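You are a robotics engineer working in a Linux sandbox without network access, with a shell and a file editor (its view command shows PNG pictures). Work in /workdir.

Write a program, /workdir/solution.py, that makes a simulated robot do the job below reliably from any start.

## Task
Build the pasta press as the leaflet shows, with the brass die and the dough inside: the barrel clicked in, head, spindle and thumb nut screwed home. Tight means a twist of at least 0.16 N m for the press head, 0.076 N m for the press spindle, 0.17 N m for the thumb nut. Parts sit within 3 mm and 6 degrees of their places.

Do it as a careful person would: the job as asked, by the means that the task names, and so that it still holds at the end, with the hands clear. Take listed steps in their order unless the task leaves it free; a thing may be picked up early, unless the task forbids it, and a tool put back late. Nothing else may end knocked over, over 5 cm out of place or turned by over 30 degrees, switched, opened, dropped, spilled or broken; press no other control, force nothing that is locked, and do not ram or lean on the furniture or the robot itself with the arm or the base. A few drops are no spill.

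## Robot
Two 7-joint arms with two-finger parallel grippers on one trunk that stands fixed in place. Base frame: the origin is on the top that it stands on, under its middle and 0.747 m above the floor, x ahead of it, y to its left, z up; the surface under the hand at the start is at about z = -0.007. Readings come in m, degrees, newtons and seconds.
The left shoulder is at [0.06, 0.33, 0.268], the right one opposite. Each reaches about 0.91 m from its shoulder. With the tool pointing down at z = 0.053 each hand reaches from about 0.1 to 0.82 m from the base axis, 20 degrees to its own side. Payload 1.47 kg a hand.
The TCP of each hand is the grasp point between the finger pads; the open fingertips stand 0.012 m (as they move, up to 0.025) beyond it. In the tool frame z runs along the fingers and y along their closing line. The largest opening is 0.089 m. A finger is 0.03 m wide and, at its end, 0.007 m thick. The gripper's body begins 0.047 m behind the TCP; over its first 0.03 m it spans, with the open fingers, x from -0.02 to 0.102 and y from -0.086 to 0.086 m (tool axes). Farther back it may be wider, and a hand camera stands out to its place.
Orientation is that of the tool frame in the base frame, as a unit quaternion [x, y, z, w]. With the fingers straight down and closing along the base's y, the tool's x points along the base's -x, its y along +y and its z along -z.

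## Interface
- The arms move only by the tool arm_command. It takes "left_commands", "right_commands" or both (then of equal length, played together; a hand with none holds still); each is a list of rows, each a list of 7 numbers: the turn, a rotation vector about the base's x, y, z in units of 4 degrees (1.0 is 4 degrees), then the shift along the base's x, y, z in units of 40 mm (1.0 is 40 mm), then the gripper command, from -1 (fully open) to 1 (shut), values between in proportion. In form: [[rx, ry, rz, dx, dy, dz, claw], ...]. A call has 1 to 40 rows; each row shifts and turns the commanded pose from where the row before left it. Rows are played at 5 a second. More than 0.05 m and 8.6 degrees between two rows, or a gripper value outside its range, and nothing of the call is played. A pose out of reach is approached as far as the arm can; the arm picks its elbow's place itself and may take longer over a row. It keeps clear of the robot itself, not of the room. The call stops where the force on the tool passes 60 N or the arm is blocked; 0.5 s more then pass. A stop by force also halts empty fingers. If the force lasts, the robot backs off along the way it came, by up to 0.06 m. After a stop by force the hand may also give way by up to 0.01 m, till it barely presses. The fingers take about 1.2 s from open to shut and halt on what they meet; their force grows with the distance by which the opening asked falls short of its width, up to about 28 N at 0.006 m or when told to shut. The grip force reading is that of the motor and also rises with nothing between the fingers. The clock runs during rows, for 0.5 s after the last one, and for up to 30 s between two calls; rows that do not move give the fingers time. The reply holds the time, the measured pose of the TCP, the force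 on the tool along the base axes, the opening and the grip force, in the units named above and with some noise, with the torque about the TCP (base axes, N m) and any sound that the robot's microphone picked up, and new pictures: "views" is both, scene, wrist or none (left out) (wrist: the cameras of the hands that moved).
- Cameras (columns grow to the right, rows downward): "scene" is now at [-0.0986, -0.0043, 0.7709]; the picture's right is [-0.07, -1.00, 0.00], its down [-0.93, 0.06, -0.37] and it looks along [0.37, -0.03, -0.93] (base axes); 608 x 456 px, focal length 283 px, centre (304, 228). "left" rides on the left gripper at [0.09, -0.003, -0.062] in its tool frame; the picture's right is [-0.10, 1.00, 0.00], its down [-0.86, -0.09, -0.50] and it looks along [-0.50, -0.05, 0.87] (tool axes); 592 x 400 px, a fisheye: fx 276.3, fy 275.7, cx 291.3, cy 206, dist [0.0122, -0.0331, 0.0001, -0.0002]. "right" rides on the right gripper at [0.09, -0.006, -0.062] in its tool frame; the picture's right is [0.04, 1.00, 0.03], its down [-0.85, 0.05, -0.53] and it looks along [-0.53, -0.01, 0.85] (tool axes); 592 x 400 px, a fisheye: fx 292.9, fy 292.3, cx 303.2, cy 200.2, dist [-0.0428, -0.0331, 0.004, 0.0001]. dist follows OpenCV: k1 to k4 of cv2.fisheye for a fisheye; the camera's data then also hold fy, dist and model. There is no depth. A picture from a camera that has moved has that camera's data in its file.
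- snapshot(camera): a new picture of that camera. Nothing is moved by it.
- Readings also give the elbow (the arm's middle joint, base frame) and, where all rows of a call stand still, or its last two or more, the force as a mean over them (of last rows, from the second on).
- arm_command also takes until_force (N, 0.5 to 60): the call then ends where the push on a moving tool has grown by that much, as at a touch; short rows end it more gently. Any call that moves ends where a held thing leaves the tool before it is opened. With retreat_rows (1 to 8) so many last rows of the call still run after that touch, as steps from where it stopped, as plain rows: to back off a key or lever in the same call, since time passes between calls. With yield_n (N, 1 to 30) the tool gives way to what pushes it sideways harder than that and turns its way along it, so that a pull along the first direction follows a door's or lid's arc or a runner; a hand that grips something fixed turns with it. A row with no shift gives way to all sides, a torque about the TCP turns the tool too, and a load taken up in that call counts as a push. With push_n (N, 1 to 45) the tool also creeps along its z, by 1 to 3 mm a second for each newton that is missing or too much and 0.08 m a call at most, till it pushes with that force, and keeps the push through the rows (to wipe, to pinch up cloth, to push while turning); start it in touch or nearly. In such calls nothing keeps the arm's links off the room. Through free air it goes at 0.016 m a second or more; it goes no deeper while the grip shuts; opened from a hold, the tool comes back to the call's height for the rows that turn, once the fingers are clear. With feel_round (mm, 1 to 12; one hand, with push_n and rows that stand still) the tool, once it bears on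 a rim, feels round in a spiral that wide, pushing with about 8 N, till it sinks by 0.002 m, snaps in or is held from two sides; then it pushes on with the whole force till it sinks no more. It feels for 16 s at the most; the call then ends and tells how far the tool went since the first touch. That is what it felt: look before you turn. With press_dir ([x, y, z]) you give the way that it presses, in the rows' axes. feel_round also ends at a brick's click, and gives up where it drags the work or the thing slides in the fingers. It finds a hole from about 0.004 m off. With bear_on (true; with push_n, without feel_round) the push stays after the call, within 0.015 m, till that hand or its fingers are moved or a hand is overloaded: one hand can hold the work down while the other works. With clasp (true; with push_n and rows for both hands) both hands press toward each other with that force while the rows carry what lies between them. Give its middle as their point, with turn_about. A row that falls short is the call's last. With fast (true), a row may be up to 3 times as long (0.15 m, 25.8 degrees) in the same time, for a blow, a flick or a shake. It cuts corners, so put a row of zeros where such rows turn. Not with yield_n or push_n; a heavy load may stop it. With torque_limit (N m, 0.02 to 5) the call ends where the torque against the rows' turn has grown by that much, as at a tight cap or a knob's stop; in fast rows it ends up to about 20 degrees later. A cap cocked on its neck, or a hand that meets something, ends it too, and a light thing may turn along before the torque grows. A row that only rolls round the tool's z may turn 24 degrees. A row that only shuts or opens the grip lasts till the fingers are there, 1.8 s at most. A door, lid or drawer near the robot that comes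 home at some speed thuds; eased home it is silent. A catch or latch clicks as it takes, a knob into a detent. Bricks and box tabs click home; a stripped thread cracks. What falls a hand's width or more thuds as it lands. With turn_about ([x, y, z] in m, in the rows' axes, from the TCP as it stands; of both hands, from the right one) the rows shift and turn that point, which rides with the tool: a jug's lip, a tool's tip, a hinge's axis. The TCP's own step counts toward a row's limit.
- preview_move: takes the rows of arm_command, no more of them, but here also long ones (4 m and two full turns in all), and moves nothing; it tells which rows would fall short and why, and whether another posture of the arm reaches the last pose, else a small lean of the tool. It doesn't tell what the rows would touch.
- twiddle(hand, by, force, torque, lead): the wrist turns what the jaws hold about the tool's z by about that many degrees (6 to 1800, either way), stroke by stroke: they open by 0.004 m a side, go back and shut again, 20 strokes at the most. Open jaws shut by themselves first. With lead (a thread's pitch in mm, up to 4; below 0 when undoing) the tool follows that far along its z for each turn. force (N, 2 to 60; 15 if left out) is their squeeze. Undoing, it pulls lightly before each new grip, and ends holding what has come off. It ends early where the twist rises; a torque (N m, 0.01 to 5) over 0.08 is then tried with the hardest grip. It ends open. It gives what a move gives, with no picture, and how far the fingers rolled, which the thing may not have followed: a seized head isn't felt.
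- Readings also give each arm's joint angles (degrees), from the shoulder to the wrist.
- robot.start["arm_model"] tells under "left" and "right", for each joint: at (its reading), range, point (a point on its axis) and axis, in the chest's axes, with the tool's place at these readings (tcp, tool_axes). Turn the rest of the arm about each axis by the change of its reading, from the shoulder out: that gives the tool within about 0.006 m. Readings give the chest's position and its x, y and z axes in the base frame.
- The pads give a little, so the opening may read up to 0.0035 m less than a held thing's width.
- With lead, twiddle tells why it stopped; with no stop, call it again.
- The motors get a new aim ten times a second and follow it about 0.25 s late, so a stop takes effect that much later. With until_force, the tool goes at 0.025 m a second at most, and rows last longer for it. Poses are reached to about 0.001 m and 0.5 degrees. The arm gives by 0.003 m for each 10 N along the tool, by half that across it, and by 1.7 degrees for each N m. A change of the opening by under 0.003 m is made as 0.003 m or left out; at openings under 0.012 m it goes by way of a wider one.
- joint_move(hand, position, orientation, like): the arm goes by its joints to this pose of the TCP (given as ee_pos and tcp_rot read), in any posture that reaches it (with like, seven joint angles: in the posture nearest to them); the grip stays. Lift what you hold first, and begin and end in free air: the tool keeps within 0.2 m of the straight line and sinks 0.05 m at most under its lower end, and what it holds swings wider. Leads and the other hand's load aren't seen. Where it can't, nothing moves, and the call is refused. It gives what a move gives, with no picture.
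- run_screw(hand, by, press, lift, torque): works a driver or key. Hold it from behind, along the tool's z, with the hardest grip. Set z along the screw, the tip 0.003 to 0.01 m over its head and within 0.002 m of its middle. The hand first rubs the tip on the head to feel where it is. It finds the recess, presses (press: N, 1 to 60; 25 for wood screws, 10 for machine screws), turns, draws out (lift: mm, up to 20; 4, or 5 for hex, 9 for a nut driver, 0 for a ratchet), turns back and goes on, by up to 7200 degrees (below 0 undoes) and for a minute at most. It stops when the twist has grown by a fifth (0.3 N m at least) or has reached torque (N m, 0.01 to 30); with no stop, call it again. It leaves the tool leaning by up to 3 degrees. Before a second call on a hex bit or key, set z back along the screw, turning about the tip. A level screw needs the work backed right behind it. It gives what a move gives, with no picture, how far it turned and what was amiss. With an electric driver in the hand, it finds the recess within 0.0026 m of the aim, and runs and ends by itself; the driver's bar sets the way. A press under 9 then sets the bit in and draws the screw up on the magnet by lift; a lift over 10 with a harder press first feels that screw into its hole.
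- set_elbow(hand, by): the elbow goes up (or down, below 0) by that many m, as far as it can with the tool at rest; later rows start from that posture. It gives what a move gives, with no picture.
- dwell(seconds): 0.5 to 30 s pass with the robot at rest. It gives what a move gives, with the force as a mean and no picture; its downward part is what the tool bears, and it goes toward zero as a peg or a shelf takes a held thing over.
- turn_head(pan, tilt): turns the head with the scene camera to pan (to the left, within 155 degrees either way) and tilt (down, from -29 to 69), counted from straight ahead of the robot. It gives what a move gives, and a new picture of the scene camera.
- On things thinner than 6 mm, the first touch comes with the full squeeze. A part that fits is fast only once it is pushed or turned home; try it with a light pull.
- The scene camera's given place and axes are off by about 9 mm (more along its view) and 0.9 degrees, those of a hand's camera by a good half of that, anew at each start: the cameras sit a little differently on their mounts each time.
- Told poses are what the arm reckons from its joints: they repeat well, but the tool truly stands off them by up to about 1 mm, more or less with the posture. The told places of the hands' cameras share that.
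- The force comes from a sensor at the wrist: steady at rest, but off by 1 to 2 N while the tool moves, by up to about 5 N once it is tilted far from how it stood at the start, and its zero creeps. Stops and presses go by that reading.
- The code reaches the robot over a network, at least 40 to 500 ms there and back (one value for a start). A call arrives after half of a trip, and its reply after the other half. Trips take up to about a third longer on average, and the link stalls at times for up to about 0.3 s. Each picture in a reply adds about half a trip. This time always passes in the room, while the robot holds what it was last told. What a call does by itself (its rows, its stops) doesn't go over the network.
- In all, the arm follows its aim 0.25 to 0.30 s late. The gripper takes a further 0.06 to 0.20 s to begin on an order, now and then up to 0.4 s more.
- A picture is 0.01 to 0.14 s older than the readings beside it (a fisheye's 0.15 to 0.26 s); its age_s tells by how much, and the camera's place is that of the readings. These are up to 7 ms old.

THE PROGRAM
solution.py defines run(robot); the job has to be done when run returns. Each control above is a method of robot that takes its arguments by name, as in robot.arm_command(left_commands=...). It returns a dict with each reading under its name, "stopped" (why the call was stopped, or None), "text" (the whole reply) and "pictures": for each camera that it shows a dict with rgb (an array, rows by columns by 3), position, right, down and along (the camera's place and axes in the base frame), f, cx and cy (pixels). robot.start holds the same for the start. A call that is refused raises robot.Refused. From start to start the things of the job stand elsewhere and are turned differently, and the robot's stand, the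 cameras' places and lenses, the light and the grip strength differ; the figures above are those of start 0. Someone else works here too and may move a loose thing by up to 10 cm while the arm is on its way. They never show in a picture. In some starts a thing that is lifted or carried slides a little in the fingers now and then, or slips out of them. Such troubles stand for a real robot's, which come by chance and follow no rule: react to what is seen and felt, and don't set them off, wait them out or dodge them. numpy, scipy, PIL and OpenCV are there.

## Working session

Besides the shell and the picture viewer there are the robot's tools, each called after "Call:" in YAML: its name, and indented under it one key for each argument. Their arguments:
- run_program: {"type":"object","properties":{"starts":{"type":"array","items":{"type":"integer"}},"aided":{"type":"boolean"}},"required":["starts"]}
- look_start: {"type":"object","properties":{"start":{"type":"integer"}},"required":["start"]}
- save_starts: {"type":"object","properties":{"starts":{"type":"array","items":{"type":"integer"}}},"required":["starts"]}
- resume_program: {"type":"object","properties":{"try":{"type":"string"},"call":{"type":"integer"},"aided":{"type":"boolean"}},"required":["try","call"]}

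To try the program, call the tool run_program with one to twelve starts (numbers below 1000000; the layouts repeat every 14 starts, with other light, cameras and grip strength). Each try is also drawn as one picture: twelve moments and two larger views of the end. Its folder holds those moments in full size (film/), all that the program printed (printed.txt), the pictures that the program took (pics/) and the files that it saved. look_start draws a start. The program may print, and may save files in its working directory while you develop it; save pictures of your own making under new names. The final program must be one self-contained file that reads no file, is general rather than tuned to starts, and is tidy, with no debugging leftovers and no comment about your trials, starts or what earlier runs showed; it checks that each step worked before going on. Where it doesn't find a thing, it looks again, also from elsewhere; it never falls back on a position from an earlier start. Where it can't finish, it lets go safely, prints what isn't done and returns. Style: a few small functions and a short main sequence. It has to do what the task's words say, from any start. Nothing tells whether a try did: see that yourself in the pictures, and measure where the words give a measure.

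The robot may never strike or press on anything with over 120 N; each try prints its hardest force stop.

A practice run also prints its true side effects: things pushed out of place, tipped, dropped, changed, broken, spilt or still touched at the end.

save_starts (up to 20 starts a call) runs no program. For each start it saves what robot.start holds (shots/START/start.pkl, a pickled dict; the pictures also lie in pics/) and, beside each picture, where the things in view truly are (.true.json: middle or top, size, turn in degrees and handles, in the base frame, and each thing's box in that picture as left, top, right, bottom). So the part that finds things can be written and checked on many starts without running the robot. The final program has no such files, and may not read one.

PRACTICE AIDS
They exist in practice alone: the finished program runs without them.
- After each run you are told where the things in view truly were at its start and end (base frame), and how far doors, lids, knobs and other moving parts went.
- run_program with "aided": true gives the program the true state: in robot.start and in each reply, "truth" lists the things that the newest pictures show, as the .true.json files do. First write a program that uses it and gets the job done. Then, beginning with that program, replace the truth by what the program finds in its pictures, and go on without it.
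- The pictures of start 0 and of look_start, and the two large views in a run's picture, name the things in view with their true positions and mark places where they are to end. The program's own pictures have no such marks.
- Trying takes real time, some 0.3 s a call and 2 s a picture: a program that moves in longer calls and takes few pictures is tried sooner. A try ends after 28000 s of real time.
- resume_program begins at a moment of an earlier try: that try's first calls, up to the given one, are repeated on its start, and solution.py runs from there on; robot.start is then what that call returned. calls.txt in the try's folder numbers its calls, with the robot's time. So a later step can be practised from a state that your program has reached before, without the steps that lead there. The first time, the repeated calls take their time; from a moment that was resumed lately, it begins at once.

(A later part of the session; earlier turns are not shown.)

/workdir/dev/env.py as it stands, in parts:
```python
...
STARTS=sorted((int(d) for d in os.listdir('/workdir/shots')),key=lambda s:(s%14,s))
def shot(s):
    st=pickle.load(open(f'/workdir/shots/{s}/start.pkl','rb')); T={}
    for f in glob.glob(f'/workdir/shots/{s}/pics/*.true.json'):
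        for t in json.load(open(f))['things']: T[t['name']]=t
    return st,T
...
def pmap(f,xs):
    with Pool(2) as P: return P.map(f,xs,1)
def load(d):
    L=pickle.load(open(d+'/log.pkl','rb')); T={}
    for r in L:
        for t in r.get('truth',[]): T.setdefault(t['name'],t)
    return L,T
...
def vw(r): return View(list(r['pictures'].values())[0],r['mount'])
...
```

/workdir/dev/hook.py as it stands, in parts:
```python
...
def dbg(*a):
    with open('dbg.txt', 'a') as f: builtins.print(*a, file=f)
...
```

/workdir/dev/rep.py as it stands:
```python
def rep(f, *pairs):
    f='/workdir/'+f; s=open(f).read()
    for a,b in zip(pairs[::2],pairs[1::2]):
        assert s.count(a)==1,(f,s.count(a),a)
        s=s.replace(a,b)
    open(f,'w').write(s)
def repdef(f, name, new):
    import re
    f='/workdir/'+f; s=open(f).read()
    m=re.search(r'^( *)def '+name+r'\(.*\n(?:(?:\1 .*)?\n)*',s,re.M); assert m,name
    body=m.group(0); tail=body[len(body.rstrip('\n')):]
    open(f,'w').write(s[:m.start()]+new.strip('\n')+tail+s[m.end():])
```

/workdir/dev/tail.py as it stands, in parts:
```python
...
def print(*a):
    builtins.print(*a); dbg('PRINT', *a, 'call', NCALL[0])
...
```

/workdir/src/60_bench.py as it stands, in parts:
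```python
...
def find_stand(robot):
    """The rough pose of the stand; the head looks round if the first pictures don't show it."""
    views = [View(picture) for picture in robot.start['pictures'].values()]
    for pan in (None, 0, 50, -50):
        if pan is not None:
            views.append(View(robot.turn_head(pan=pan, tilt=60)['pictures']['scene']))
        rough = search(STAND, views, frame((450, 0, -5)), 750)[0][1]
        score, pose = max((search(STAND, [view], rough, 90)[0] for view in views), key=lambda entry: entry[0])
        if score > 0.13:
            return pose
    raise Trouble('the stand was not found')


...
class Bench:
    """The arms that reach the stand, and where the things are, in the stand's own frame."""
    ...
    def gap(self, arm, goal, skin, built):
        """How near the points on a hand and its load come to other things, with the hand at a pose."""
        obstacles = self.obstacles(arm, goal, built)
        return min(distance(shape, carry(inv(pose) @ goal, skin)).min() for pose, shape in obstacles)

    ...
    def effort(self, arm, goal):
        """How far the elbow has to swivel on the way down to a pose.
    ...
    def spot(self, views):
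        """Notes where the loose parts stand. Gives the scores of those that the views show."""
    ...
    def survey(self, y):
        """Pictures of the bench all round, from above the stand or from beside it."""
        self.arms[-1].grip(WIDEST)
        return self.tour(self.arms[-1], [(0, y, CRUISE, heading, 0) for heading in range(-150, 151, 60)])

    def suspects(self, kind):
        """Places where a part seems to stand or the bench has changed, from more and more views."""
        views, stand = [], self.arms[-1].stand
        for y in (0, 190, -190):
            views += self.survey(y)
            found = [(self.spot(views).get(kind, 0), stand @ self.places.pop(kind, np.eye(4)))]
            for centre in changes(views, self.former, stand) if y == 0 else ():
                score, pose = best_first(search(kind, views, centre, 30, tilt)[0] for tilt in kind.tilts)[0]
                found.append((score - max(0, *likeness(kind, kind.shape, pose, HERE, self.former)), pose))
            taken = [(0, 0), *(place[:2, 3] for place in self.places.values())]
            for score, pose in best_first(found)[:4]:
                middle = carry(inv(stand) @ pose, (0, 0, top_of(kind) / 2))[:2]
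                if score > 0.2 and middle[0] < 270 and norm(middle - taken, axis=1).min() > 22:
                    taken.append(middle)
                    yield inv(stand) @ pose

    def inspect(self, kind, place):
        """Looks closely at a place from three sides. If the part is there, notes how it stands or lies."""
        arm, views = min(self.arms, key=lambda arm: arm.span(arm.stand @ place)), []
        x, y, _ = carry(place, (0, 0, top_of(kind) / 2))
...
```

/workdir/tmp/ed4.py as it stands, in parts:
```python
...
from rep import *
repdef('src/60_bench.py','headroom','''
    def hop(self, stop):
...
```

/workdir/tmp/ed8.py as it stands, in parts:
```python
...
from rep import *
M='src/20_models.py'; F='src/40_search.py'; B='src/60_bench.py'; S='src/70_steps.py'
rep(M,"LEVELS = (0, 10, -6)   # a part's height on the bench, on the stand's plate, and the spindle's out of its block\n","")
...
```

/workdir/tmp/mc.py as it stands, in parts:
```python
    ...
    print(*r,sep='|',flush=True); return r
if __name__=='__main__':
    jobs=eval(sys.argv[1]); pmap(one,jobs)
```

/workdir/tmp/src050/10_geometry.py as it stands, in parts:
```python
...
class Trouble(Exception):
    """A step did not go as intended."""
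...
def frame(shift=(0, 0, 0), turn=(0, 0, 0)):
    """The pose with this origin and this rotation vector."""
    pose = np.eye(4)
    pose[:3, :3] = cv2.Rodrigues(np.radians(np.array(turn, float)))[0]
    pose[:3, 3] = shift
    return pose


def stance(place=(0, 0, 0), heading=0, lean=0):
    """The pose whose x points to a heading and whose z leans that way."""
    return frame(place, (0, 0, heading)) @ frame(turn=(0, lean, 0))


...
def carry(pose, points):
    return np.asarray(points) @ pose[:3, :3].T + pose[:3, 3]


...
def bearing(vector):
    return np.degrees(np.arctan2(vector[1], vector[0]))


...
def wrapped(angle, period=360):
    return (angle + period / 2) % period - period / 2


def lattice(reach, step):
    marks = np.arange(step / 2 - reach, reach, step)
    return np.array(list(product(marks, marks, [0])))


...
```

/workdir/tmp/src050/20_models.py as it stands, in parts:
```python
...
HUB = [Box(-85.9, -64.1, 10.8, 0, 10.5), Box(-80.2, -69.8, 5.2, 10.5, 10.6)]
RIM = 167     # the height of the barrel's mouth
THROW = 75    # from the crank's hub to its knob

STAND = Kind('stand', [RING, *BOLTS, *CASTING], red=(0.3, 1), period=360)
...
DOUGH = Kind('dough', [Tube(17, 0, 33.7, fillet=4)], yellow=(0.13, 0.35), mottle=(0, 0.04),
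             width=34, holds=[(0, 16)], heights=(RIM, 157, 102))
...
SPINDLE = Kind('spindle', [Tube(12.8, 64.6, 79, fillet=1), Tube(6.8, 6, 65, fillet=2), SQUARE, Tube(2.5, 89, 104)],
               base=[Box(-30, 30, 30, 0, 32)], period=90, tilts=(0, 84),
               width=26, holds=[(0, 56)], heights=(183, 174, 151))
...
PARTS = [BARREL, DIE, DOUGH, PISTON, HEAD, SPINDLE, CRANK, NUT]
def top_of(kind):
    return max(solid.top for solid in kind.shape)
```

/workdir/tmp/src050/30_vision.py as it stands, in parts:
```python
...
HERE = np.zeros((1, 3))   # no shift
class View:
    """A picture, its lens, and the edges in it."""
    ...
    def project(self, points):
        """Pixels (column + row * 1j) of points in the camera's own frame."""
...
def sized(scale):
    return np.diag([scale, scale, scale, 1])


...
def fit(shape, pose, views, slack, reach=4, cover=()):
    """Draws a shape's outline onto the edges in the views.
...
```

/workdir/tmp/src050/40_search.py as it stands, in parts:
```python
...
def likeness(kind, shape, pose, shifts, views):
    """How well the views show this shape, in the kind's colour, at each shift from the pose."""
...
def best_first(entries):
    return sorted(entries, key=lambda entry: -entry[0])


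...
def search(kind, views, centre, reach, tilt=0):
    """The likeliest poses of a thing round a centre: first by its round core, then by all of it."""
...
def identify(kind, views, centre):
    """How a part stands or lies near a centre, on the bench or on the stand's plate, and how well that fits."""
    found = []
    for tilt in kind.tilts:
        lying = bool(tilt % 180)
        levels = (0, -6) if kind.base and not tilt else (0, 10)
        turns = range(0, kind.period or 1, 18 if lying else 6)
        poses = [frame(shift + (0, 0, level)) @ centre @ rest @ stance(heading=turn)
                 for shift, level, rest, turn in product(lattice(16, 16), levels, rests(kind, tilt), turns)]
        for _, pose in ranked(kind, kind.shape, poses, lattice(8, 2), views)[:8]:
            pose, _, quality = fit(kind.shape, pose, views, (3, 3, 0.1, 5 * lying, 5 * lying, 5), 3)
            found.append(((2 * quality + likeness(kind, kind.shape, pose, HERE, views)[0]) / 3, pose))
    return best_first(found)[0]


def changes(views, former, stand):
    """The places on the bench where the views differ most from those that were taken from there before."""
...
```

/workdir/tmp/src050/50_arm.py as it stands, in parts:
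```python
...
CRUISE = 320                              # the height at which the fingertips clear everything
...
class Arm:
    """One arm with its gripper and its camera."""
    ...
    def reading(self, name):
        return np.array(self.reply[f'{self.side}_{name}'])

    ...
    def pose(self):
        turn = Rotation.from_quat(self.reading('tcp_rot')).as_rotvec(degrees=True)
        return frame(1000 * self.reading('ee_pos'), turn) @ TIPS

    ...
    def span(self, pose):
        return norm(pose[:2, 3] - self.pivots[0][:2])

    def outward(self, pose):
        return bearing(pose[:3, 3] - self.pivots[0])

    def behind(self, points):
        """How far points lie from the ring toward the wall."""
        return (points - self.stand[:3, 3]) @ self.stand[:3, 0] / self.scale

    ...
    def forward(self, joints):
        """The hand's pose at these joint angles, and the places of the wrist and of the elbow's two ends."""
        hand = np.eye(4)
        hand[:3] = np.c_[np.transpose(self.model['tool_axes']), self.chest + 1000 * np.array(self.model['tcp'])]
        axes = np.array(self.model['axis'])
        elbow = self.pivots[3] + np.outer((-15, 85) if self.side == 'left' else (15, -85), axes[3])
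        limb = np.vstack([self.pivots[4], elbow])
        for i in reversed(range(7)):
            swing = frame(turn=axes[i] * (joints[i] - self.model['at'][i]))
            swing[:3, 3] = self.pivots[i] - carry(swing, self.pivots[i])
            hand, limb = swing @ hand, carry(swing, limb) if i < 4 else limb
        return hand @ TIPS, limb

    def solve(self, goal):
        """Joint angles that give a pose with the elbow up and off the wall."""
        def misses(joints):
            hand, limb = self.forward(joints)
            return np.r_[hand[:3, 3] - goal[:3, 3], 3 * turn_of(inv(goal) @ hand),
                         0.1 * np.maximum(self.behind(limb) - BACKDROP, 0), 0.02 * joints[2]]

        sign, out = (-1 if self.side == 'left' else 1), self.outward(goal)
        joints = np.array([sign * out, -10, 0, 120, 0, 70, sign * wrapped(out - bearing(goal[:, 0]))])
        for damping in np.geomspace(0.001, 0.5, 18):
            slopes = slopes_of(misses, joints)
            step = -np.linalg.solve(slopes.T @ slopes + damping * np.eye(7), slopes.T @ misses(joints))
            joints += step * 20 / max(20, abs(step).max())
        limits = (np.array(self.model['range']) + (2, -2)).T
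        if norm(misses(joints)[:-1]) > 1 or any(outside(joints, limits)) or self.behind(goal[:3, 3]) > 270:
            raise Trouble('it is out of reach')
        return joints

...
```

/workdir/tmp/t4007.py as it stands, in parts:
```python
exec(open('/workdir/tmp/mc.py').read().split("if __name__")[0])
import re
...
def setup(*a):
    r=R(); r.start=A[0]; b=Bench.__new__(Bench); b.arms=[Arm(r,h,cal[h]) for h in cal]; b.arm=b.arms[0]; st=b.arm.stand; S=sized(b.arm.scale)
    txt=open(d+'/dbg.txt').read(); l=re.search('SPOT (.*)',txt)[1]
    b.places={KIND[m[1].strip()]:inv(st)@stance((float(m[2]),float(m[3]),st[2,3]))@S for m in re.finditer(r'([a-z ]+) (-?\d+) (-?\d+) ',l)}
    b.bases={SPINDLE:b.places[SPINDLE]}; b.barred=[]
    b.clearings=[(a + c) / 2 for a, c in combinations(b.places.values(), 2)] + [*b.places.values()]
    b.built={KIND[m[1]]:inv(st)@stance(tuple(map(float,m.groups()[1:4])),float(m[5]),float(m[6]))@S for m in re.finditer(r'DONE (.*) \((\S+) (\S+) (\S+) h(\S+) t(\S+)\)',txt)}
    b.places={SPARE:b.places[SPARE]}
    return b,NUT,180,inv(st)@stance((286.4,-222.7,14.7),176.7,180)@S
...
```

```bash
cd /workdir && cat > tmp/t5008.py <<'E'
exec(open('/workdir/dev/env.py').read())
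st=pickle.load(open('/workdir/runs/051_start5008/log.pkl','rb'))[0]
views={k:View(p) for k,p in st['pictures'].items()}
F=search(STAND,list(views.values()),frame((450,0,-5)),750)
for s,p in F: print('%.2f'%s,p[:3,3],round(bearing(p[:,0])))
for k,v in views.items():
    print(k,'grain %.2f'%v.grain,[('%.2f'%s,p[:2,3].round().tolist(),round(bearing(p[:,0]))) for s,p in search(STAND,[v],F[0][1],90)])
print(st['head pan, tilt'],st['left_ee_pos'],st['right_ee_pos'])
ims=[cv2.resize(p['rgb'][:,:,::-1],(608,456)) for p in st['pictures'].values()]
cv2.imwrite('/workdir/tmp/s5008.png',np.hstack(ims))
E
OMP_NUM_THREADS=1 python3 tmp/t5008.py; ls shots | wc -l; grep -l "find_stand" tmp/*.py | head
```

```text
0.26 [518.5 353.5  -5. ] 132
0.16 [422.5 416.5  -5. ] -12
0.15 [422.5 415.5  -5. ] -12
0.08 [426.5 378.5  -5. ] -78
scene grain 2.28 [('0.20', [521.0, 348.0], 138), ('0.10', [452.0, 320.0], 78), ('0.09', [468.0, 323.0], 96), ('0.04', [544.0, 353.0], 12)]
right grain 2.43 [('0.00', [424.0, 259.0], 132), ('0.00', [424.0, 319.0], 132), ('0.00', [424.0, 379.0], 132), ('0.00', [484.0, 259.0], 132)]
left grain 2.16 [('0.27', [522.0, 358.0], 138), ('0.17', [428.0, 403.0], 0), ('0.09', [428.0, 378.0], -78), ('0.07', [507.0, 402.0], -126)]
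[21.9, 51.7] [0.3914, 0.5078, 0.3323] [0.5497, -0.3305, 0.3323]
78
```

View /workdir/tmp/s5008.png

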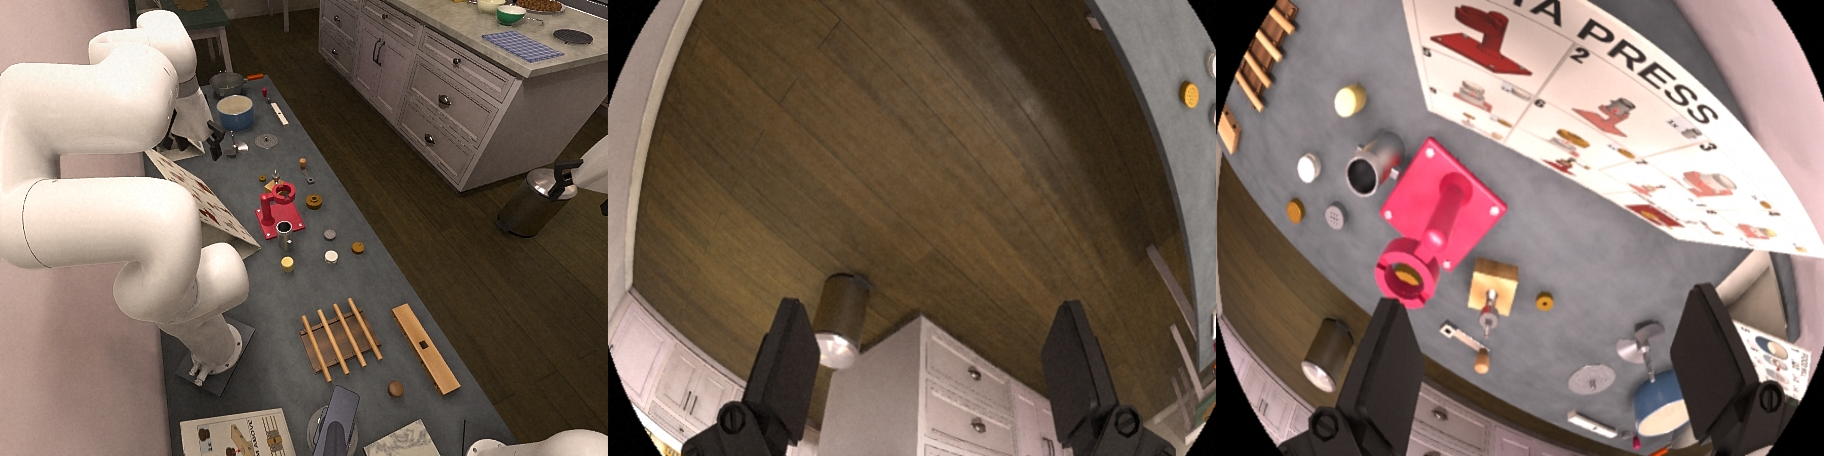

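```bash
cd /workdir && cat > tmp/t5008b.py <<'E'
exec(open('/workdir/dev/env.py').read())
class R: pass
r=R(); r.start=pickle.load(open('/workdir/runs/051_start5008/log.pkl','rb'))[0]
stand=find_stand(r); print(stand)
b=Bench.__new__(Bench)
near, far = sorted((Arm(r, side, stand) for side in ('left', 'right')), key=lambda arm: arm.span(stand))
print(near.side,near.span(stand),far.span(stand),near.reading('joint angles'),near.model['at'],near.pivots)
b.arms,b.arm=[near],far; b.places,b.bases,b.built={}, {}, {}
for h in (-135,-45,45,135):
    g=stance((*stand[:2,3],CRUISE),near.outward(stand)+h)
    try:
        q=near.solve(g); w=near.forward(q)[1][0]; print(h,q,w,b.gap(near,g,carry(inv(g),[w]),{}),b.effort(near,g))
    except Trouble as e: print(h,e)
E
OMP_NUM_THREADS=1 python3 tmp/t5008b.py; grep -h "^CAL" runs/04[69]_start*/dbg.txt runs/051*/dbg.txt | grep " h1[0-9][0-9]"
```

```text
[[ -0.7431  -0.6691   0.     522.    ]
 [  0.6691  -0.7431   0.     358.    ]
 [  0.       0.       1.      -5.    ]
 [  0.       0.       0.       1.    ]]
left 462.91755205435885 828.3674667682212 [-52.1 -21.5  19.7 119.8   7.2  80.5 145.1] [-52.1, -21.51, 19.68, 119.78, 7.19, 80.49, 145.14] [[ 59.9 330.5 268. ]
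 [ 59.9 330.5 268. ]
 [ -6.1 245.7 540.6]
 [ 36.1 271.2 558.8]
 [329.2 463.5 579. ]
 [329.2 463.5 579. ]
 [391.8 507.1 482.2]]
-135 it is out of reach
-45 it is out of reach
45 it is out of reach
135 it is out of reach
CAL left (500.7 349.6 -9.7 h134.2 t0.0) S 0.955
CAL left (493.0 393.4 -8.6 h138.0 t0.0) S 1.045
CAL left (525.8 356.7 -7.5 h133.9 t0.0) S 1.081
CAL left (500.5 349.7 -9.2 h132.8 t0.0) S 0.953
CAL left (493.0 392.3 -8.8 h137.8 t0.0) S 1.044
CAL left (447.5 386.6 -7.8 h136.7 t0.0) S 1.028
CAL left (447.5 387.6 -8.0 h136.8 t0.0) S 1.031
```

```bash
cd /workdir && cat >> tmp/t5008b.py <<'E'
print('shoulder behind',near.behind(near.pivots[0]), near.model['range'], np.array(near.model['axis']))
import inspect
src=open('/workdir/src/50_arm.py').read().replace("            raise Trouble('it is out of reach')","            print('  q',joints,'miss',misses(joints),'behind',self.behind(self.forward(joints)[1])); raise Trouble('it is out of reach')")
exec(src)
for hh in (138,134,130):
  near=Arm(r,'left',stance(stand[:3,3],hh)); print(hh)
  for h in (-135,45):
    try: print(near.solve(stance((*stand[:2,3],CRUISE),near.outward(stand)+h)))
    except Trouble: pass
E
OMP_NUM_THREADS=1 python3 tmp/t5008b.py | tail -22
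```

```text
 [329.2 463.5 579. ]
 [391.8 507.1 482.2]]
-135 it is out of reach
-45 it is out of reach
45 it is out of reach
135 it is out of reach
shoulder behind 325.0061321782353 [[-175.0, 175.0], [-116.0, 118.0], [-175.0, 175.0], [-3.0, 181.0], [-175.0, 175.0], [-95.0, 178.0], [-175.0, 175.0]] [[ 0.      0.     -1.    ]
 [-0.7891  0.6143  0.    ]
 [ 0.2253  0.2893 -0.9303]
 [-0.5505  0.8257  0.1235]
 [-0.8096 -0.564   0.1625]
 [-0.5716  0.8205  0.    ]
 [-0.0023 -0.0016  1.    ]]
138
  q [ -61.9195   -5.589    55.5265  101.2098    4.6426   81.975  -138.7599] miss [-0.0194 -0.0212 -0.0037  0.0018  0.0467  0.0009  0.      0.      1.1719  1.1105] behind [ 49.6548 272.0413 346.7194]
  q [-62.4759  -5.7218  55.9918 101.2408   4.7798  81.9819  41.1244] miss [-0.0211 -0.0207 -0.0038 -0.0041 -0.048   0.001   0.      0.      1.1424  1.1198] behind [ 49.6644 271.6489 346.4236]
134
[ -18.538    -3.1244   14.618   101.2064    0.7915   81.8287 -135.6425]
[-18.7683  -3.1576  14.8327 101.2384   0.8115  81.826   44.3376]
130
[   2.2121   -3.0486   -5.4372  101.2248   -0.2933   81.8081 -134.7637]
[  2.1475  -3.0775  -5.3756 101.2569  -0.2929  81.8051  45.2325]
```

```bash
cd /workdir && python3 - <<'E'
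exec(open('dev/rep.py').read())
rep('src/60_bench.py',"""        score, pose = max((search(STAND, [view], rough, 90)[0] for view in views), key=lambda entry: entry[0])
        if score > 0.13:
            return pose
""","""        score, pose, view = best_first((*search(STAND, [view], rough, 90)[0], view) for view in views)[0]
        if score > 0.13:
            fitted, _, _ = fit(STAND.shape, pose, [view], (10, 10, 5, 0, 0, 5, 0.05), 8)
            return stance(pose[:3, 3], bearing(fitted[:, 0]))
""")
E
cat > tmp/tfs.py <<'E'
exec(open('/workdir/dev/env.py').read())
import re,collections
H=collections.defaultdict(list)
for f in glob.glob('/workdir/runs/0[45]*_start*/dbg.txt'):
    for m in re.finditer(r'^CAL \w+ \((\S+) (\S+) (\S+) h(\S+)',open(f).read(),re.M): H[int(f.split('start')[1].split('/')[0])%14].append(list(map(float,m.groups())))
H={k:np.median(v,0) for k,v in H.items()}
class R:
    def turn_head(s,**k): raise Trouble('head')
def one(s):
    r=R()
    if isinstance(s,int): r.start=shot(s)[0]
    else: r.start=pickle.load(open(s+'/log.pkl','rb'))[0]; s=int(s.split('start')[1])
    try: st=find_stand(r)
    except Trouble: return s,s%14,'HEAD',0,0,0
    near=min((Arm(r,x,st) for x in('left','right')),key=lambda a:a.span(st)); h=H[s%14]
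    try: q=abs(near.solve(stance((*st[:2,3],CRUISE),near.outward(st)+45))[2])
    except Trouble: q=999
    return s,s%14,'',round(norm(st[:2,3]-h[:2])),round(float(wrapped(bearing(st[:,0])-h[3])),1),round(q)
res=pmap(one,STARTS+sorted(glob.glob('/workdir/runs/051*')))
for L in range(14): print(L,' '.join('%s%d/%.1f/q%d'%r[2:] for r in res if r[1]==L))
E
time OMP_NUM_THREADS=1 timeout 575 python3 tmp/tfs.py
```

```text
real	9m35.016s
user	0m0.494s
sys	0m0.120s
```

```bash
cd /workdir && awk '$1==260{f=1} f' runs/051_start5001/dbg.txt | grep -E "SPOT|IDENT|PRINT|PEER|PROBE|TROUBLE|look/rest" | cut -c1-170 | sed -E 's/ F .* (L[0-9]+)/ \1/' | head -50
```

```text
PRINT dough: it slipped out of the fingers call 260
269 tour/look/rest l t495 (185.6 -19.0 319.9 h140.0 t-0.2) L42
273 tour/look/rest l t500 (186.6 -18.9 320.7 h-160.5 t0.4) L43
277 tour/look/rest l t505 (186.3 -19.0 320.1 h-100.2 t0.1) L44
281 tour/look/rest l t510 (186.9 -19.0 320.5 h-40.5 t0.1) L45
285 tour/look/rest l t514 (186.5 -18.8 320.2 h19.8 t-0.0) L46
289 tour/look/rest l t519 (185.7 -19.0 319.9 h79.8 t0.0) L47
SPOT steel die 82 117 1.00; piston 187 217 0.87; thumb nut 223 -269 0.75; head 142 -171 0.67; spindle 251 -140 0.58; crank 56 -238 0.52;
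294 tour/look/rest l t560 (196.9 171.0 320.2 h161.2 t-0.4) L48
298 tour/look/rest l t564 (197.1 171.0 319.8 h-139.3 t-0.2) L49
302 tour/look/rest l t569 (197.3 171.2 320.0 h-79.4 t-0.1) L50
306 tour/look/rest l t574 (196.7 170.8 320.5 h-19.2 t0.1) L51
310 tour/look/rest l t579 (196.9 170.9 320.0 h40.7 t0.1) L52
314 tour/look/rest l t584 (196.9 170.9 319.8 h100.9 t-0.0) L53
SPOT steel die 82 117 1.00; piston 187 217 0.93; thumb nut 223 -269 0.73; head 142 -171 0.62; spindle 251 -140 0.52; crank 56 -238 0.47;
319 tour/look/rest l t624 (175.7 -208.3 319.8 h132.5 t-0.3) L54
323 tour/look/rest l t629 (175.3 -209.5 320.7 h-167.8 t0.1) L55
327 tour/look/rest l t634 (175.6 -209.4 319.6 h-108.0 t0.2) L56
331 tour/look/rest l t639 (175.7 -208.2 320.0 h-47.9 t-0.1) L57
335 tour/look/rest l t643 (175.5 -208.9 319.7 h12.2 t-0.1) L58
339 tour/look/rest l t648 (175.7 -208.7 319.2 h72.0 t-0.2) L59
SPOT steel die 82 117 1.00; piston 187 218 0.90; thumb nut 223 -269 0.72; head 142 -170 0.68; spindle 251 -140 0.56; crank 56 -238 0.51;
PROBE dough 0.9
350 peer/look/rest l t696 (186.5 -18.4 320.1 h-69.9 t-0.2) L60
PEER dough 0.40
PRINT dough: it is not seen in the barrel call 350
359 tour/look/rest l t710 (186.9 -19.1 320.6 h140.1 t0.1) L61
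363 tour/look/rest l t714 (186.5 -19.1 320.3 h-160.1 t-0.0) L62
367 tour/look/rest l t719 (186.0 -18.9 319.9 h-100.6 t0.2) L63
371 tour/look/rest l t724 (186.1 -18.9 319.8 h-40.3 t0.1) L64
375 tour/look/rest l t729 (186.3 -19.2 320.3 h19.9 t-0.1) L65
379 tour/look/rest l t733 (185.9 -19.1 319.8 h79.7 t-0.1) L66
SPOT steel die 82 117 1.00; piston 187 219 0.85; thumb nut 223 -269 0.75; head 142 -171 0.67; spindle 251 -140 0.55; crank 56 -238 0.52;
384 tour/look/rest l t774 (197.1 171.2 320.0 h160.4 t-0.3) L67
388 tour/look/rest l t779 (196.9 170.6 320.6 h-139.3 t-0.3) L68
392 tour/look/rest l t783 (197.0 170.9 320.1 h-79.4 t0.0) L69
396 tour/look/rest l t788 (196.9 170.9 319.9 h-19.6 t-0.0) L70
400 tour/look/rest l t793 (196.7 171.0 320.7 h40.7 t0.0) L71
404 tour/look/rest l t798 (197.4 170.7 319.2 h100.9 t-0.0) L72
SPOT steel die 82 117 1.00; piston 187 217 0.91; thumb nut 223 -269 0.72; head 142 -171 0.62; spindle 251 -140 0.50; crank 56 -238 0.47;
409 tour/look/rest l t838 (175.5 -209.0 320.0 h132.4 t0.1) L73
413 tour/look/rest l t843 (175.9 -208.9 320.6 h-168.2 t-0.1) L74
417 tour/look/rest l t848 (175.3 -209.3 319.2 h-108.0 t-0.1) L75
422 tour/look/rest l t854 (175.1 -209.2 319.7 h-47.9 t0.1) L76
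427 tour/look/rest l t860 (175.3 -209.1 320.2 h12.1 t-0.1) L77
431 tour/look/rest l t865 (175.6 -208.8 320.6 h71.8 t0.1) L78
SPOT steel die 82 117 1.00; piston 187 217 0.89; thumb nut 223 -269 0.72; head 142 -170 0.67; spindle 251 -140 0.54; crank 56 -238 0.51;
PROBE dough -0.5
442 peer/look/rest l t912 (186.0 -18.6 319.7 h-70.2 t0.1) L79
PEER dough 0.41
```

```bash
cd /workdir && pkill -f tfs.py; (OMP_NUM_THREADS=1 nohup python3 tmp/tfs.py > tmp/tfs.txt 2>&1 &); cat > tmp/t5001.py <<'E'
exec(open('/workdir/dev/env.py').read())
A=pickle.load(open('/workdir/runs/051_start5001/log.pkl','rb'))
P=np.array([189,18,29.])
ims=[]
for i in list(range(42,54)):
    r=A[i]; v=vw(r); p=v.project(carry(inv(v.pose),P)); x,y=int(p.real),int(p.imag)
    im=cv2.copyMakeBorder(v.lens['rgb'][:,:,::-1],400,400,400,400,0)[y+340:y+460,x+340:x+460]
    ims.append(cv2.resize(im,(240,240),interpolation=cv2.INTER_CUBIC))
print([t for t in A[49]['truth'] if 'dough' in t['name']])
cv2.imwrite('/workdir/tmp/s5001.png',np.vstack([np.hstack(ims[:6]),np.hstack(ims[6:])]))
E
OMP_NUM_THREADS=1 python3 tmp/t5001.py
```

```text
[{'name': 'pasta dough', 'centre': [0.189, 0.018, 0.029], 'size': [0.034, 0.034, 0.034], 'yaw': -17.0, 'tilt': 180, 'foot_top_z': [0.012, 0.046]}]
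```

View /workdir/tmp/s5001.png

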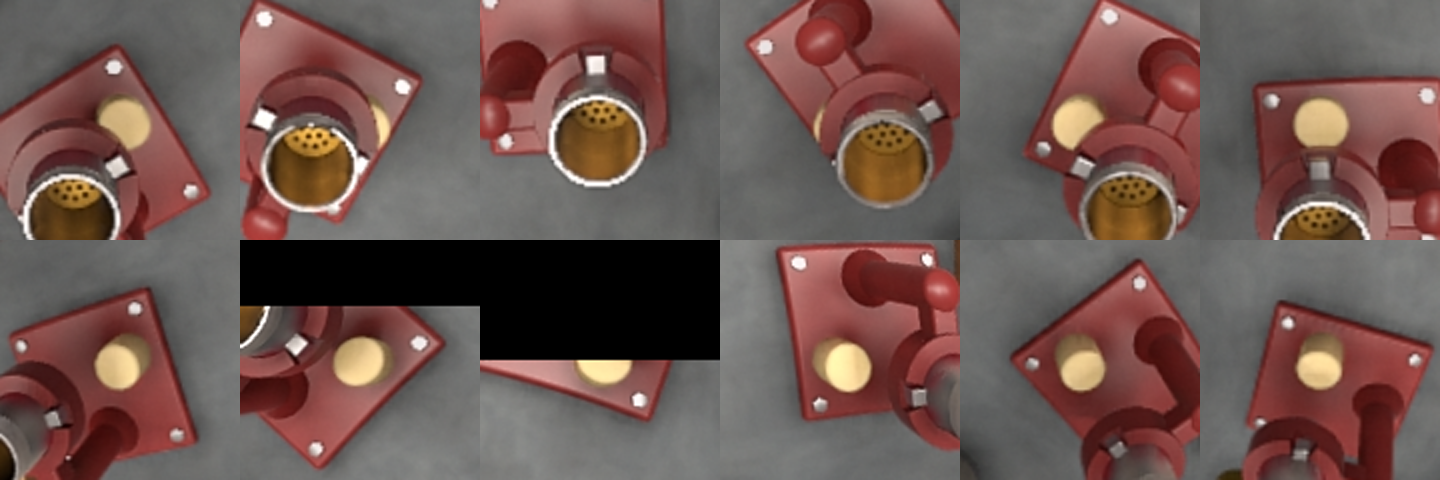

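```bash
cd /workdir && python3 - <<'E'
exec(open('dev/rep.py').read())
repdef('src/60_bench.py','suspects','''
    def suspects(self, kind):
        """Places where a part seems to be, from more and more views: standing, on the plate, or at a change."""
        views, stand = [], self.arms[-1].stand
        plate = [stand @ frame(shift + (20, 0, PLATE)) for shift in lattice(60, 60)]
        for y in (0, 190, -190):
            latest = self.survey(y)
            views += latest
            found = [(self.spot(views).get(kind, 0), stand @ self.places.pop(kind, np.eye(4)))]
            for centre in chain(plate, () if y else changes(latest, self.former, stand)):
                score, pose = best_first(search(kind, latest, centre, 30, tilt)[0] for tilt in kind.tilts)[0]
                found.append((score - max(0, *likeness(kind, kind.shape, pose, HERE, self.former)), pose))
            taken = [place[:2, 3] for place in self.places.values()]
            for score, pose in best_first(found)[:4]:
                middle = carry(inv(stand) @ pose, (0, 0, top_of(kind) / 2))[:2]
                if score > 0.2 and middle[0] < 270 and all(norm(middle - other) > 22 for other in taken):
                    taken.append(middle)
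                    yield inv(stand) @ pose
''')
rep('src/40_search.py',"else (0, 10)","else (0, PLATE)")
rep('src/20_models.py',"RIM = 167     # the height of the barrel's mouth\n","PLATE = 12    # the height of the stand's plate\nRIM = 167     # the height of the barrel's mouth\n")
E
cat > tmp/replay.py <<'E'
# rebuild a bench from a run's log; replay surveys through suspects()
exec(open('/workdir/tmp/mc.py').read().split("if __name__")[0])
import re
def rebuild(run,kind):
    d='/workdir/runs/'+run; A=pickle.load(open(d+'/log.pkl','rb')); cal={}
    for r in A:
        if 'mount' in r: cal[list(r['pictures'])[0]]=r['stand'],r['mount']
    r=R(); r.start=A[0]; b=Bench.__new__(Bench); b.arms=[Arm(r,h,cal[h][0]) for h in cal]; b.arm=b.arms[-1]; st=b.arm.stand; S=sized(b.arm.scale)
    txt=open(d+'/dbg.txt').read(); l=re.search('SPOT (.*)',txt)[1]
    b.places={KIND[m[1].strip()]:inv(st)@stance((float(m[2]),float(m[3]),st[2,3]))@S for m in re.finditer(r'([a-z ]+) (-?\d+) (-?\d+) ',l)}
    b.bases={SPINDLE:b.places[SPINDLE]}; b.barred=[]
    b.clearings=[(a + c) / 2 for a, c in combinations(b.places.values(), 2)] + [*b.places.values()]
    b.built={KIND[m[1]]:inv(st)@stance(tuple(map(float,m.groups()[1:4])),float(m[5]),float(m[6]))@S for m in re.finditer(r'DONE (.*) \((\S+) (\S+) (\S+) h(\S+) t(\S+)\)',txt) if PARTS.index(KIND[m[1]])<PARTS.index(kind)}
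    for k in [*b.built,kind]: b.places.pop(k)
    V=lambda r: View(list(r['pictures'].values())[0],cal[list(r['pictures'])[0]][1])
    b.former=[V(r) for r in A if 'mount' in r and r['cur'] is None][-6:]
    T=[r for r in A if 'mount' in r and r['cur']==kind.name and r['tag'].startswith('tour')]
    groups=[]
    for r in T:
        if not groups or norm((r['hand']-groups[-1][-1]['hand'])[:3,3])>30 or r['n']-groups[-1][-1]['n']>12: groups.append([])
        groups[-1].append(r)
    it=iter(groups); b.survey=lambda y: (print(' survey',y),[V(r) for r in next(it)])[1]
    return b,A
E
cat > tmp/t5001b.py <<'E'
exec(open('/workdir/tmp/replay.py').read())
b,A=rebuild('051_start5001',DOUGH)
_bf=best_first
def best_first(e):
    r=_bf(e)
    if sys._getframe(1).f_code.co_name=='suspects' and len(r)>3: print('   ',[('%.2f'%s,p[:3,3].round().tolist()) for s,p in r[:4]])
    return r
for p in b.suspects(DOUGH): print((b.arm.stand@p)[:3,3],p[2,2])
st=b.arm.stand
setup=lambda *a:(b,DOUGH,0,inv(st)@stance((189,18,12))@sized(b.arm.scale)); one((0,2,0))
E
time OMP_NUM_THREADS=1 timeout 570 python3 tmp/t5001b.py; cat tmp/tfs.txt
```

```text
 survey 0
    [('0.23', [190.0, 42.0, 29.0]), ('0.19', [192.0, 41.0, 17.0]), ('0.16', [196.0, 42.0, 17.0]), ('0.14', [147.0, 28.0, 17.0])]
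[190.4754  41.9653  28.6499] 6.123233995736765e-17
 survey 190
    [('0.47', [205.0, 24.0, 29.0]), ('0.16', [238.0, 30.0, 29.0]), ('0.09', [217.0, -61.0, 29.0]), ('0.04', [163.0, -29.0, 29.0])]
[204.5901  23.7206  28.6499] 6.123233995736765e-17
 survey -190
    [('0.10', [243.0, 29.0, 29.0]), ('0.09', [258.0, -20.0, 29.0]), ('0.08', [200.0, -14.0, 29.0]), ('0.05', [162.0, -50.0, 29.0])]
(0, 2, 0)|6|dough|0|[1, 37]|NOPERCH|152
real	7m20.585s
user	5m5.081s
sys	0m0.349s
```

```bash
cd /workdir && awk '/STEP crank/{f=1} /DONE crank/{print; exit} f' runs/051_start5005/dbg.txt | grep -vE "convey/|travel/|inspect/|lower/move|look/rest|grip/rest [lr].*w(88|3[0-9])" | cut -c1-150 | sed -E 's/ F \S+ \S+ \S+//' | head -90; grep -E "^(CAL|SPOT|DONE spindle)" runs/051_start5005/dbg.txt | cut -c1-250
```

```text
STEP crank call 528
536 fetch/reach_for/move r t1197 (10.5 -148.4 139.8 h152.6 t15.8) w36.4 0.0 q 108 -44 8 163 -3 73 -37 
   sight crank (21.6 -153.7 -2.6 h-76.7 t0.0) TRUE 12 -116 z-3..45 yaw -76 tilt 0 like 0.66
539 lower/creep/feel r t1203 (10.0 -147.0 79.5 h153.7 t16.2) w36.4 0.1 q 107 -36 11 169 -4 59 -35 
   sight crank (21.6 -153.8 -2.6 h-76.7 t0.0) TRUE 12 -116 z-3..45 yaw -76 tilt 0 like 0.61
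541 fetch/reach_for/move r t1206 (9.9 -148.6 78.4 h153.3 t15.9) w36.4 0.1 q 107 -37 10 169 -3 59 -35 
542 reach_for/creep/feel r t1209 (26.1 -156.1 23.0 h153.3 t15.9) w36.4 0.1 q 103 -28 11 176 -6 44 -34 
   sight crank (21.8 -153.5 -2.2 h-76.4 t0.0) TRUE 12 -116 z-3..45 yaw -76 tilt 0 like 0.50
544 take/grip/rest r t1213 (26.1 -156.0 23.1 h153.3 t15.9) w24.8 28.2 q 103 -28 11 176 -6 44 -34 
545 install/fetch/move r t1215 (18.3 -152.2 56.5 h153.3 t15.9) w24.8 27.5 q 106 -34 9 172 -5 54 -35 
   held crank (13.8 -150.0 31.2 h-76.4 t-0.1) TRUE 5 -113 z31..78 yaw -76 tilt 0
   TROUBLE in enter it has to be set down and taken anew call 546 TRUE 5 -113 z31..78 yaw -76 tilt 0
PRINT crank: it has to be set down and taken anew call 546
555 lower/creep/feel r t1235 (150.7 -70.7 35.1 h179.6 t15.6) w24.8 27.7 q 67 -19 13 170 -23 28 -79  stopped in row 21 (right hand): th
556 install/free_hand/feel r t1236 (150.7 -70.7 35.1 h179.6 t15.7) w24.8 27.8 q 67 -19 13 170 -23 28 -79  stopped in row 3 (right hand)
558 free_hand/let_go/move r t1240 (138.4 -70.4 78.1 h179.6 t15.7) w38.8 0.1 q 74 -30 11 168 -15 40 -84 
567 lower/creep/feel r t1257 (146.6 -71.1 100.8 h0.0 t0.0) w88.9 0.0 q 67 -31 3 163 2 47 69 
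575 lower/creep/feel r t1270 (151.3 -66.0 142.1 h79.8 t0.2) w88.9 0.1 q 67 -34 3 158 2 56 -10 
583 lower/creep/feel r t1285 (146.8 -70.9 101.1 h-119.8 t-0.1) w88.9 0.1 q 76 -31 -4 163 -3 48 -165 
IDENT crank 0.27 (164.0 -62.8 10.0 h-89.1 t90.5) TRUE 96 -62 z-4..23 yaw -49 tilt 90
592 survey/tour/move l t1333 (205.7 -23.6 319.8 h142.7 t-0.0) w88.9 0.1 q 65 -18 1 116 0 82 -150 
596 survey/tour/move l t1338 (206.0 -23.3 320.5 h-157.6 t0.1) w88.9 0.0 q 64 -18 2 116 0 82 -90 
600 survey/tour/move l t1342 (205.8 -23.3 320.3 h-97.5 t-0.2) w88.9 0.0 q 64 -18 2 116 0 82 -30 
604 survey/tour/move l t1347 (205.7 -23.3 320.0 h-37.6 t0.2) w88.9 0.1 q 64 -18 2 116 0 82 29 
608 survey/tour/move l t1352 (205.4 -23.5 319.6 h22.4 t0.0) w88.9 0.0 q 64 -18 2 116 0 81 89 
612 survey/tour/move l t1357 (206.3 -23.4 319.3 h82.5 t0.2) w88.9 0.0 q 63 -18 3 116 1 81 148 
SPOT steel die 96 104 1.00; thumb nut 211 -233 0.74;
620 lower/creep/feel r t1404 (122.1 -92.5 100.8 h-0.0 t0.3) w88.9 0.1 q 71 -39 3 168 3 51 72 
628 lower/creep/feel r t1417 (121.9 -91.6 100.8 h80.0 t0.2) w88.9 0.0 q 72 -39 2 168 2 51 -6 
636 lower/creep/feel r t1432 (121.8 -92.5 101.3 h-120.1 t0.4) w88.9 0.0 q 79 -39 -4 168 -4 51 -161 
IDENT crank 0.43 (138.9 -75.6 10.0 h-48.4 t-89.7) TRUE 96 -62 z-4..23 yaw -49 tilt 90
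645 fetch/reach_for/move r t1475 (112.5 -98.8 140.3 h-138.7 t0.3) w35.7 0.1 q 77 -46 0 165 0 61 -143 
646 fetch/reach_for/move r t1476 (114.3 -97.7 140.2 h-138.2 t-0.3) w35.7 0.0 q 77 -45 0 164 0 61 -144 
   sight crank (139.8 -75.2 9.9 h-48.2 t-89.7) TRUE 96 -62 z-4..23 yaw -49 tilt 90 like 0.46
649 lower/creep/feel r t1483 (113.9 -98.0 59.7 h-138.2 t0.3) w35.7 0.0 q 77 -34 0 173 0 40 -144 
   sight crank (139.4 -75.2 9.8 h-48.3 t-89.7) TRUE 96 -62 z-4..23 yaw -49 tilt 90 like 0.38
651 fetch/reach_for/move r t1486 (113.9 -98.0 59.8 h-138.3 t-0.5) w35.7 0.1 q 77 -33 -1 172 0 41 -144 
652 reach_for/creep/feel r t1488 (114.2 -97.4 18.6 h-138.3 t0.1) w35.7 0.1 q 77 -22 -1 175 0 27 -144  stopped in row 11 (right hand): 
653 reach_for/creep/feel r t1490 (114.6 -97.3 18.5 h-138.3 t0.1) w35.7 0.6 q 77 -22 -1 175 -1 27 -144  stopped in row 2 (right hand): t
   TROUBLE in fetch the hand met something on its way down call 653 TRUE 96 -62 z-4..23 yaw -49 tilt 90
PRINT crank: the hand met something on its way down call 653
654 let_go/grip/rest r t1491 (114.6 -97.3 18.5 h-138.3 t0.1) w49.7 0.1 q 77 -22 -1 175 -1 27 -144 
655 free_hand/let_go/move r t1493 (113.7 -98.0 63.3 h-138.3 t0.1) w49.7 0.1 q 77 -34 -1 173 0 41 -144 
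656 free_hand/let_go/move r t1494 (114.6 -97.9 63.2 h-138.3 t0.1) w49.7 0.1 q 77 -34 -1 173 -1 41 -144 
664 survey/tour/move l t1510 (206.4 -23.1 320.1 h142.4 t0.3) w88.6 0.1 q 67 -19 0 117 0 81 -150 
668 survey/tour/move l t1515 (206.5 -23.2 319.7 h-157.9 t-0.2) w88.6 0.1 q 64 -18 2 116 0 81 -91 
672 survey/tour/move l t1520 (205.2 -23.6 320.5 h-98.0 t-0.0) w88.6 0.1 q 65 -18 2 116 0 82 -31 
676 survey/tour/move l t1525 (205.8 -23.3 319.9 h-37.6 t-0.0) w88.6 0.0 q 64 -18 2 116 0 82 29 
680 survey/tour/move l t1530 (205.8 -23.3 319.7 h22.3 t0.1) w88.6 0.0 q 64 -18 2 116 1 81 88 
684 survey/tour/move l t1535 (206.6 -23.2 319.8 h82.3 t0.0) w88.6 0.0 q 63 -18 3 116 1 81 148 
SPOT steel die 96 104 1.00; thumb nut 213 -233 0.73;
691 lower/creep/feel r t1580 (103.5 -141.8 101.3 h-0.3 t-0.4) w88.9 0.0 q 73 -58 4 176 4 61 74 
700 lower/creep/feel r t1595 (102.8 -142.4 102.0 h120.0 t0.1) w88.9 0.1 q 75 -58 2 176 2 61 -44 
707 lower/creep/feel r t1608 (102.7 -142.1 100.9 h-120.1 t-0.1) w88.9 0.1 q 81 -58 -5 176 -5 61 -158 
IDENT crank 0.39 (118.4 -131.0 10.0 h-56.8 t-93.4) TRUE 79 -111 z-4..23 yaw -55 tilt 90
716 fetch/reach_for/move r t1653 (101.5 -141.9 139.5 h-147.0 t-16.1) w35.7 0.0 q 72 -42 -5 161 5 73 -146 
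   sight crank (120.5 -128.6 10.2 h-54.7 t-93.4) TRUE 79 -111 z-4..23 yaw -55 tilt 90 like 0.39
719 lower/creep/feel r t1660 (104.1 -140.7 59.8 h-144.8 t-16.1) w35.7 0.1 q 73 -30 -7 169 6 54 -151 
   sight crank (120.5 -128.7 10.1 h-54.4 t-93.4) TRUE 79 -111 z-4..23 yaw -55 tilt 90 like 0.45
721 fetch/reach_for/move r t1662 (103.9 -140.7 60.9 h-144.8 t-16.1) w35.7 0.1 q 73 -30 -7 169 5 54 -151 
722 reach_for/creep/feel r t1666 (90.7 -149.9 2.2 h-144.3 t-15.6) w35.7 0.0 q 77 -19 -7 174 10 37 -154 
   sight crank (120.6 -128.5 10.4 h-54.2 t-93.4) TRUE 79 -111 z-4..23 yaw -55 tilt 90 like 0.34
724 take/grip/rest r t1669 (90.8 -149.9 2.3 h-144.3 t-15.6) w24.8 28.3 q 77 -19 -7 174 10 37 -154 
725 install/fetch/move r t1671 (97.4 -145.6 36.2 h-144.3 t-15.6) w24.8 27.9 q 75 -27 -7 172 7 47 -151 
   held crank (127.2 -124.1 44.3 h-54.3 t-93.3) TRUE 85 -106 z30..56 yaw -55 tilt 90
   TROUBLE in enter it has to be set down and taken anew call 726 TRUE 85 -106 z30..56 yaw -55 tilt 90
PRINT crank: it has to be set down and taken anew call 726
733 let_go/grip/rest r t1701 (55.9 -119.1 66.3 h16.8 t-15.2) w14.0 0.1 q 98 -39 8 174 -11 49 97 
734 free_hand/let_go/move r t1702 (43.9 -118.3 110.0 h16.8 t-15.2) w14.0 0.1 q 100 -45 9 169 -8 60 95 
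743 survey/tour/move l t1719 (206.1 -22.7 319.3 h142.1 t0.3) w88.9 0.1 q 65 -19 1 117 0 81 -150 
744 survey/tour/move l t1720 (206.0 -23.9 320.4 h142.5 t-0.5) w88.9 0.1 q 65 -18 1 116 0 81 -150 
748 survey/tour/move l t1725 (205.9 -23.4 320.1 h-157.7 t0.5) w88.9 0.0 q 64 -18 2 116 0 81 -90 
752 survey/tour/move l t1730 (205.3 -23.5 320.7 h-97.7 t0.1) w88.9 0.1 q 64 -18 2 116 0 82 -30 
756 survey/tour/move l t1735 (205.8 -23.3 319.3 h-37.4 t0.2) w88.9 0.0 q 64 -18 2 116 1 81 29 
760 survey/tour/move l t1740 (205.4 -23.7 319.8 h22.3 t0.4) w88.9 0.0 q 64 -18 2 116 1 81 88 
764 survey/tour/move l t1745 (205.7 -23.5 319.8 h82.5 t0.4) w88.9 0.1 q 63 -18 3 116 0 81 149 
SPOT steel die 96 104 1.00; thumb nut 211 -233 0.74;
771 lower/creep/feel r t1790 (122.9 -133.6 101.7 h0.1 t0.1) w88.9 0.0 q 69 -53 3 174 3 58 69 
778 lower/creep/feel r t1803 (122.1 -133.4 100.6 h120.2 t0.1) w88.9 0.0 q 70 -52 2 174 1 58 -49 
785 lower/creep/feel r t1816 (123.0 -133.6 101.6 h-120.3 t0.4) w88.9 0.2 q 82 -53 -12 174 -11 59 -158 
IDENT crank 0.51 (140.6 -144.5 10.0 h59.6 t-90.2) TRUE 101 -166 z-4..23 yaw 60 tilt 90
794 fetch/reach_for/move r t1865 (104.2 -124.0 139.7 h-30.3 t-7.9) w36.0 0.1 q 78 -50 7 166 -1 67 113 
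795 fetch/reach_for/move r t1866 (105.5 -123.9 140.9 h-30.3 t-8.3) w36.0 0.0 q 77 -50 8 166 -1 67 113 
   sight crank (141.1 -144.7 9.8 h59.5 t-90.2) TRUE 101 -166 z-4..23 yaw 60 tilt 90 like 0.46
798 lower/creep/feel r t1872 (106.2 -123.7 60.0 h-30.4 t-8.1) w36.0 0.0 q 76 -39 11 175 0 46 115 
   sight crank (140.7 -144.9 9.6 h59.4 t-90.2) TRUE 101 -166 z-4..23 yaw 60 tilt 90 like 0.43
800 fetch/reach_for/move r t1875 (105.0 -123.6 58.8 h-30.9 t-7.7) w36.0 0.1 q 76 -38 10 175 0 46 115 
801 reach_for/creep/feel r t1879 (112.5 -128.7 0.3 h-30.4 t-8.2) w36.0 0.0 q 70 -22 14 178 -4 26 118 
   sight crank (140.8 -144.9 9.8 h59.5 t-90.2) TRUE 101 -166 z-4..23 yaw 60 tilt 90 like 0.28
803 take/grip/rest r t1882 (112.5 -128.6 0.4 h-30.4 t-8.2) w24.8 27.7 q 70 -22 14 178 -4 26 118 
CAL right (205.9 -23.4 -2.5 h0.8 t0.0) S 1.047
CAL left (205.9 -23.4 -2.4 h0.7 t0.0) S 1.043
SPOT thumb nut 213 -232 0.78; piston 180 203 0.78; dough 303 185 0.70; brass die 64 189 0.67; barrel 223 68 0.64; head 153 -168 0.63; crank 22 -153 0.59; spindle 291 -195 0.57; steel die 96 104 0.69;
DONE spindle (206.0 -23.5 156.0 h42.8 t0.0) TRUE 206 -23 z162..265 yaw 43 tilt 0
SPOT steel die 96 104 1.00; thumb nut 211 -233 0.74;
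SPOT steel die 96 104 1.00; thumb nut 213 -233 0.73;
SPOT steel die 96 104 1.00; thumb nut 211 -233 0.74;
```

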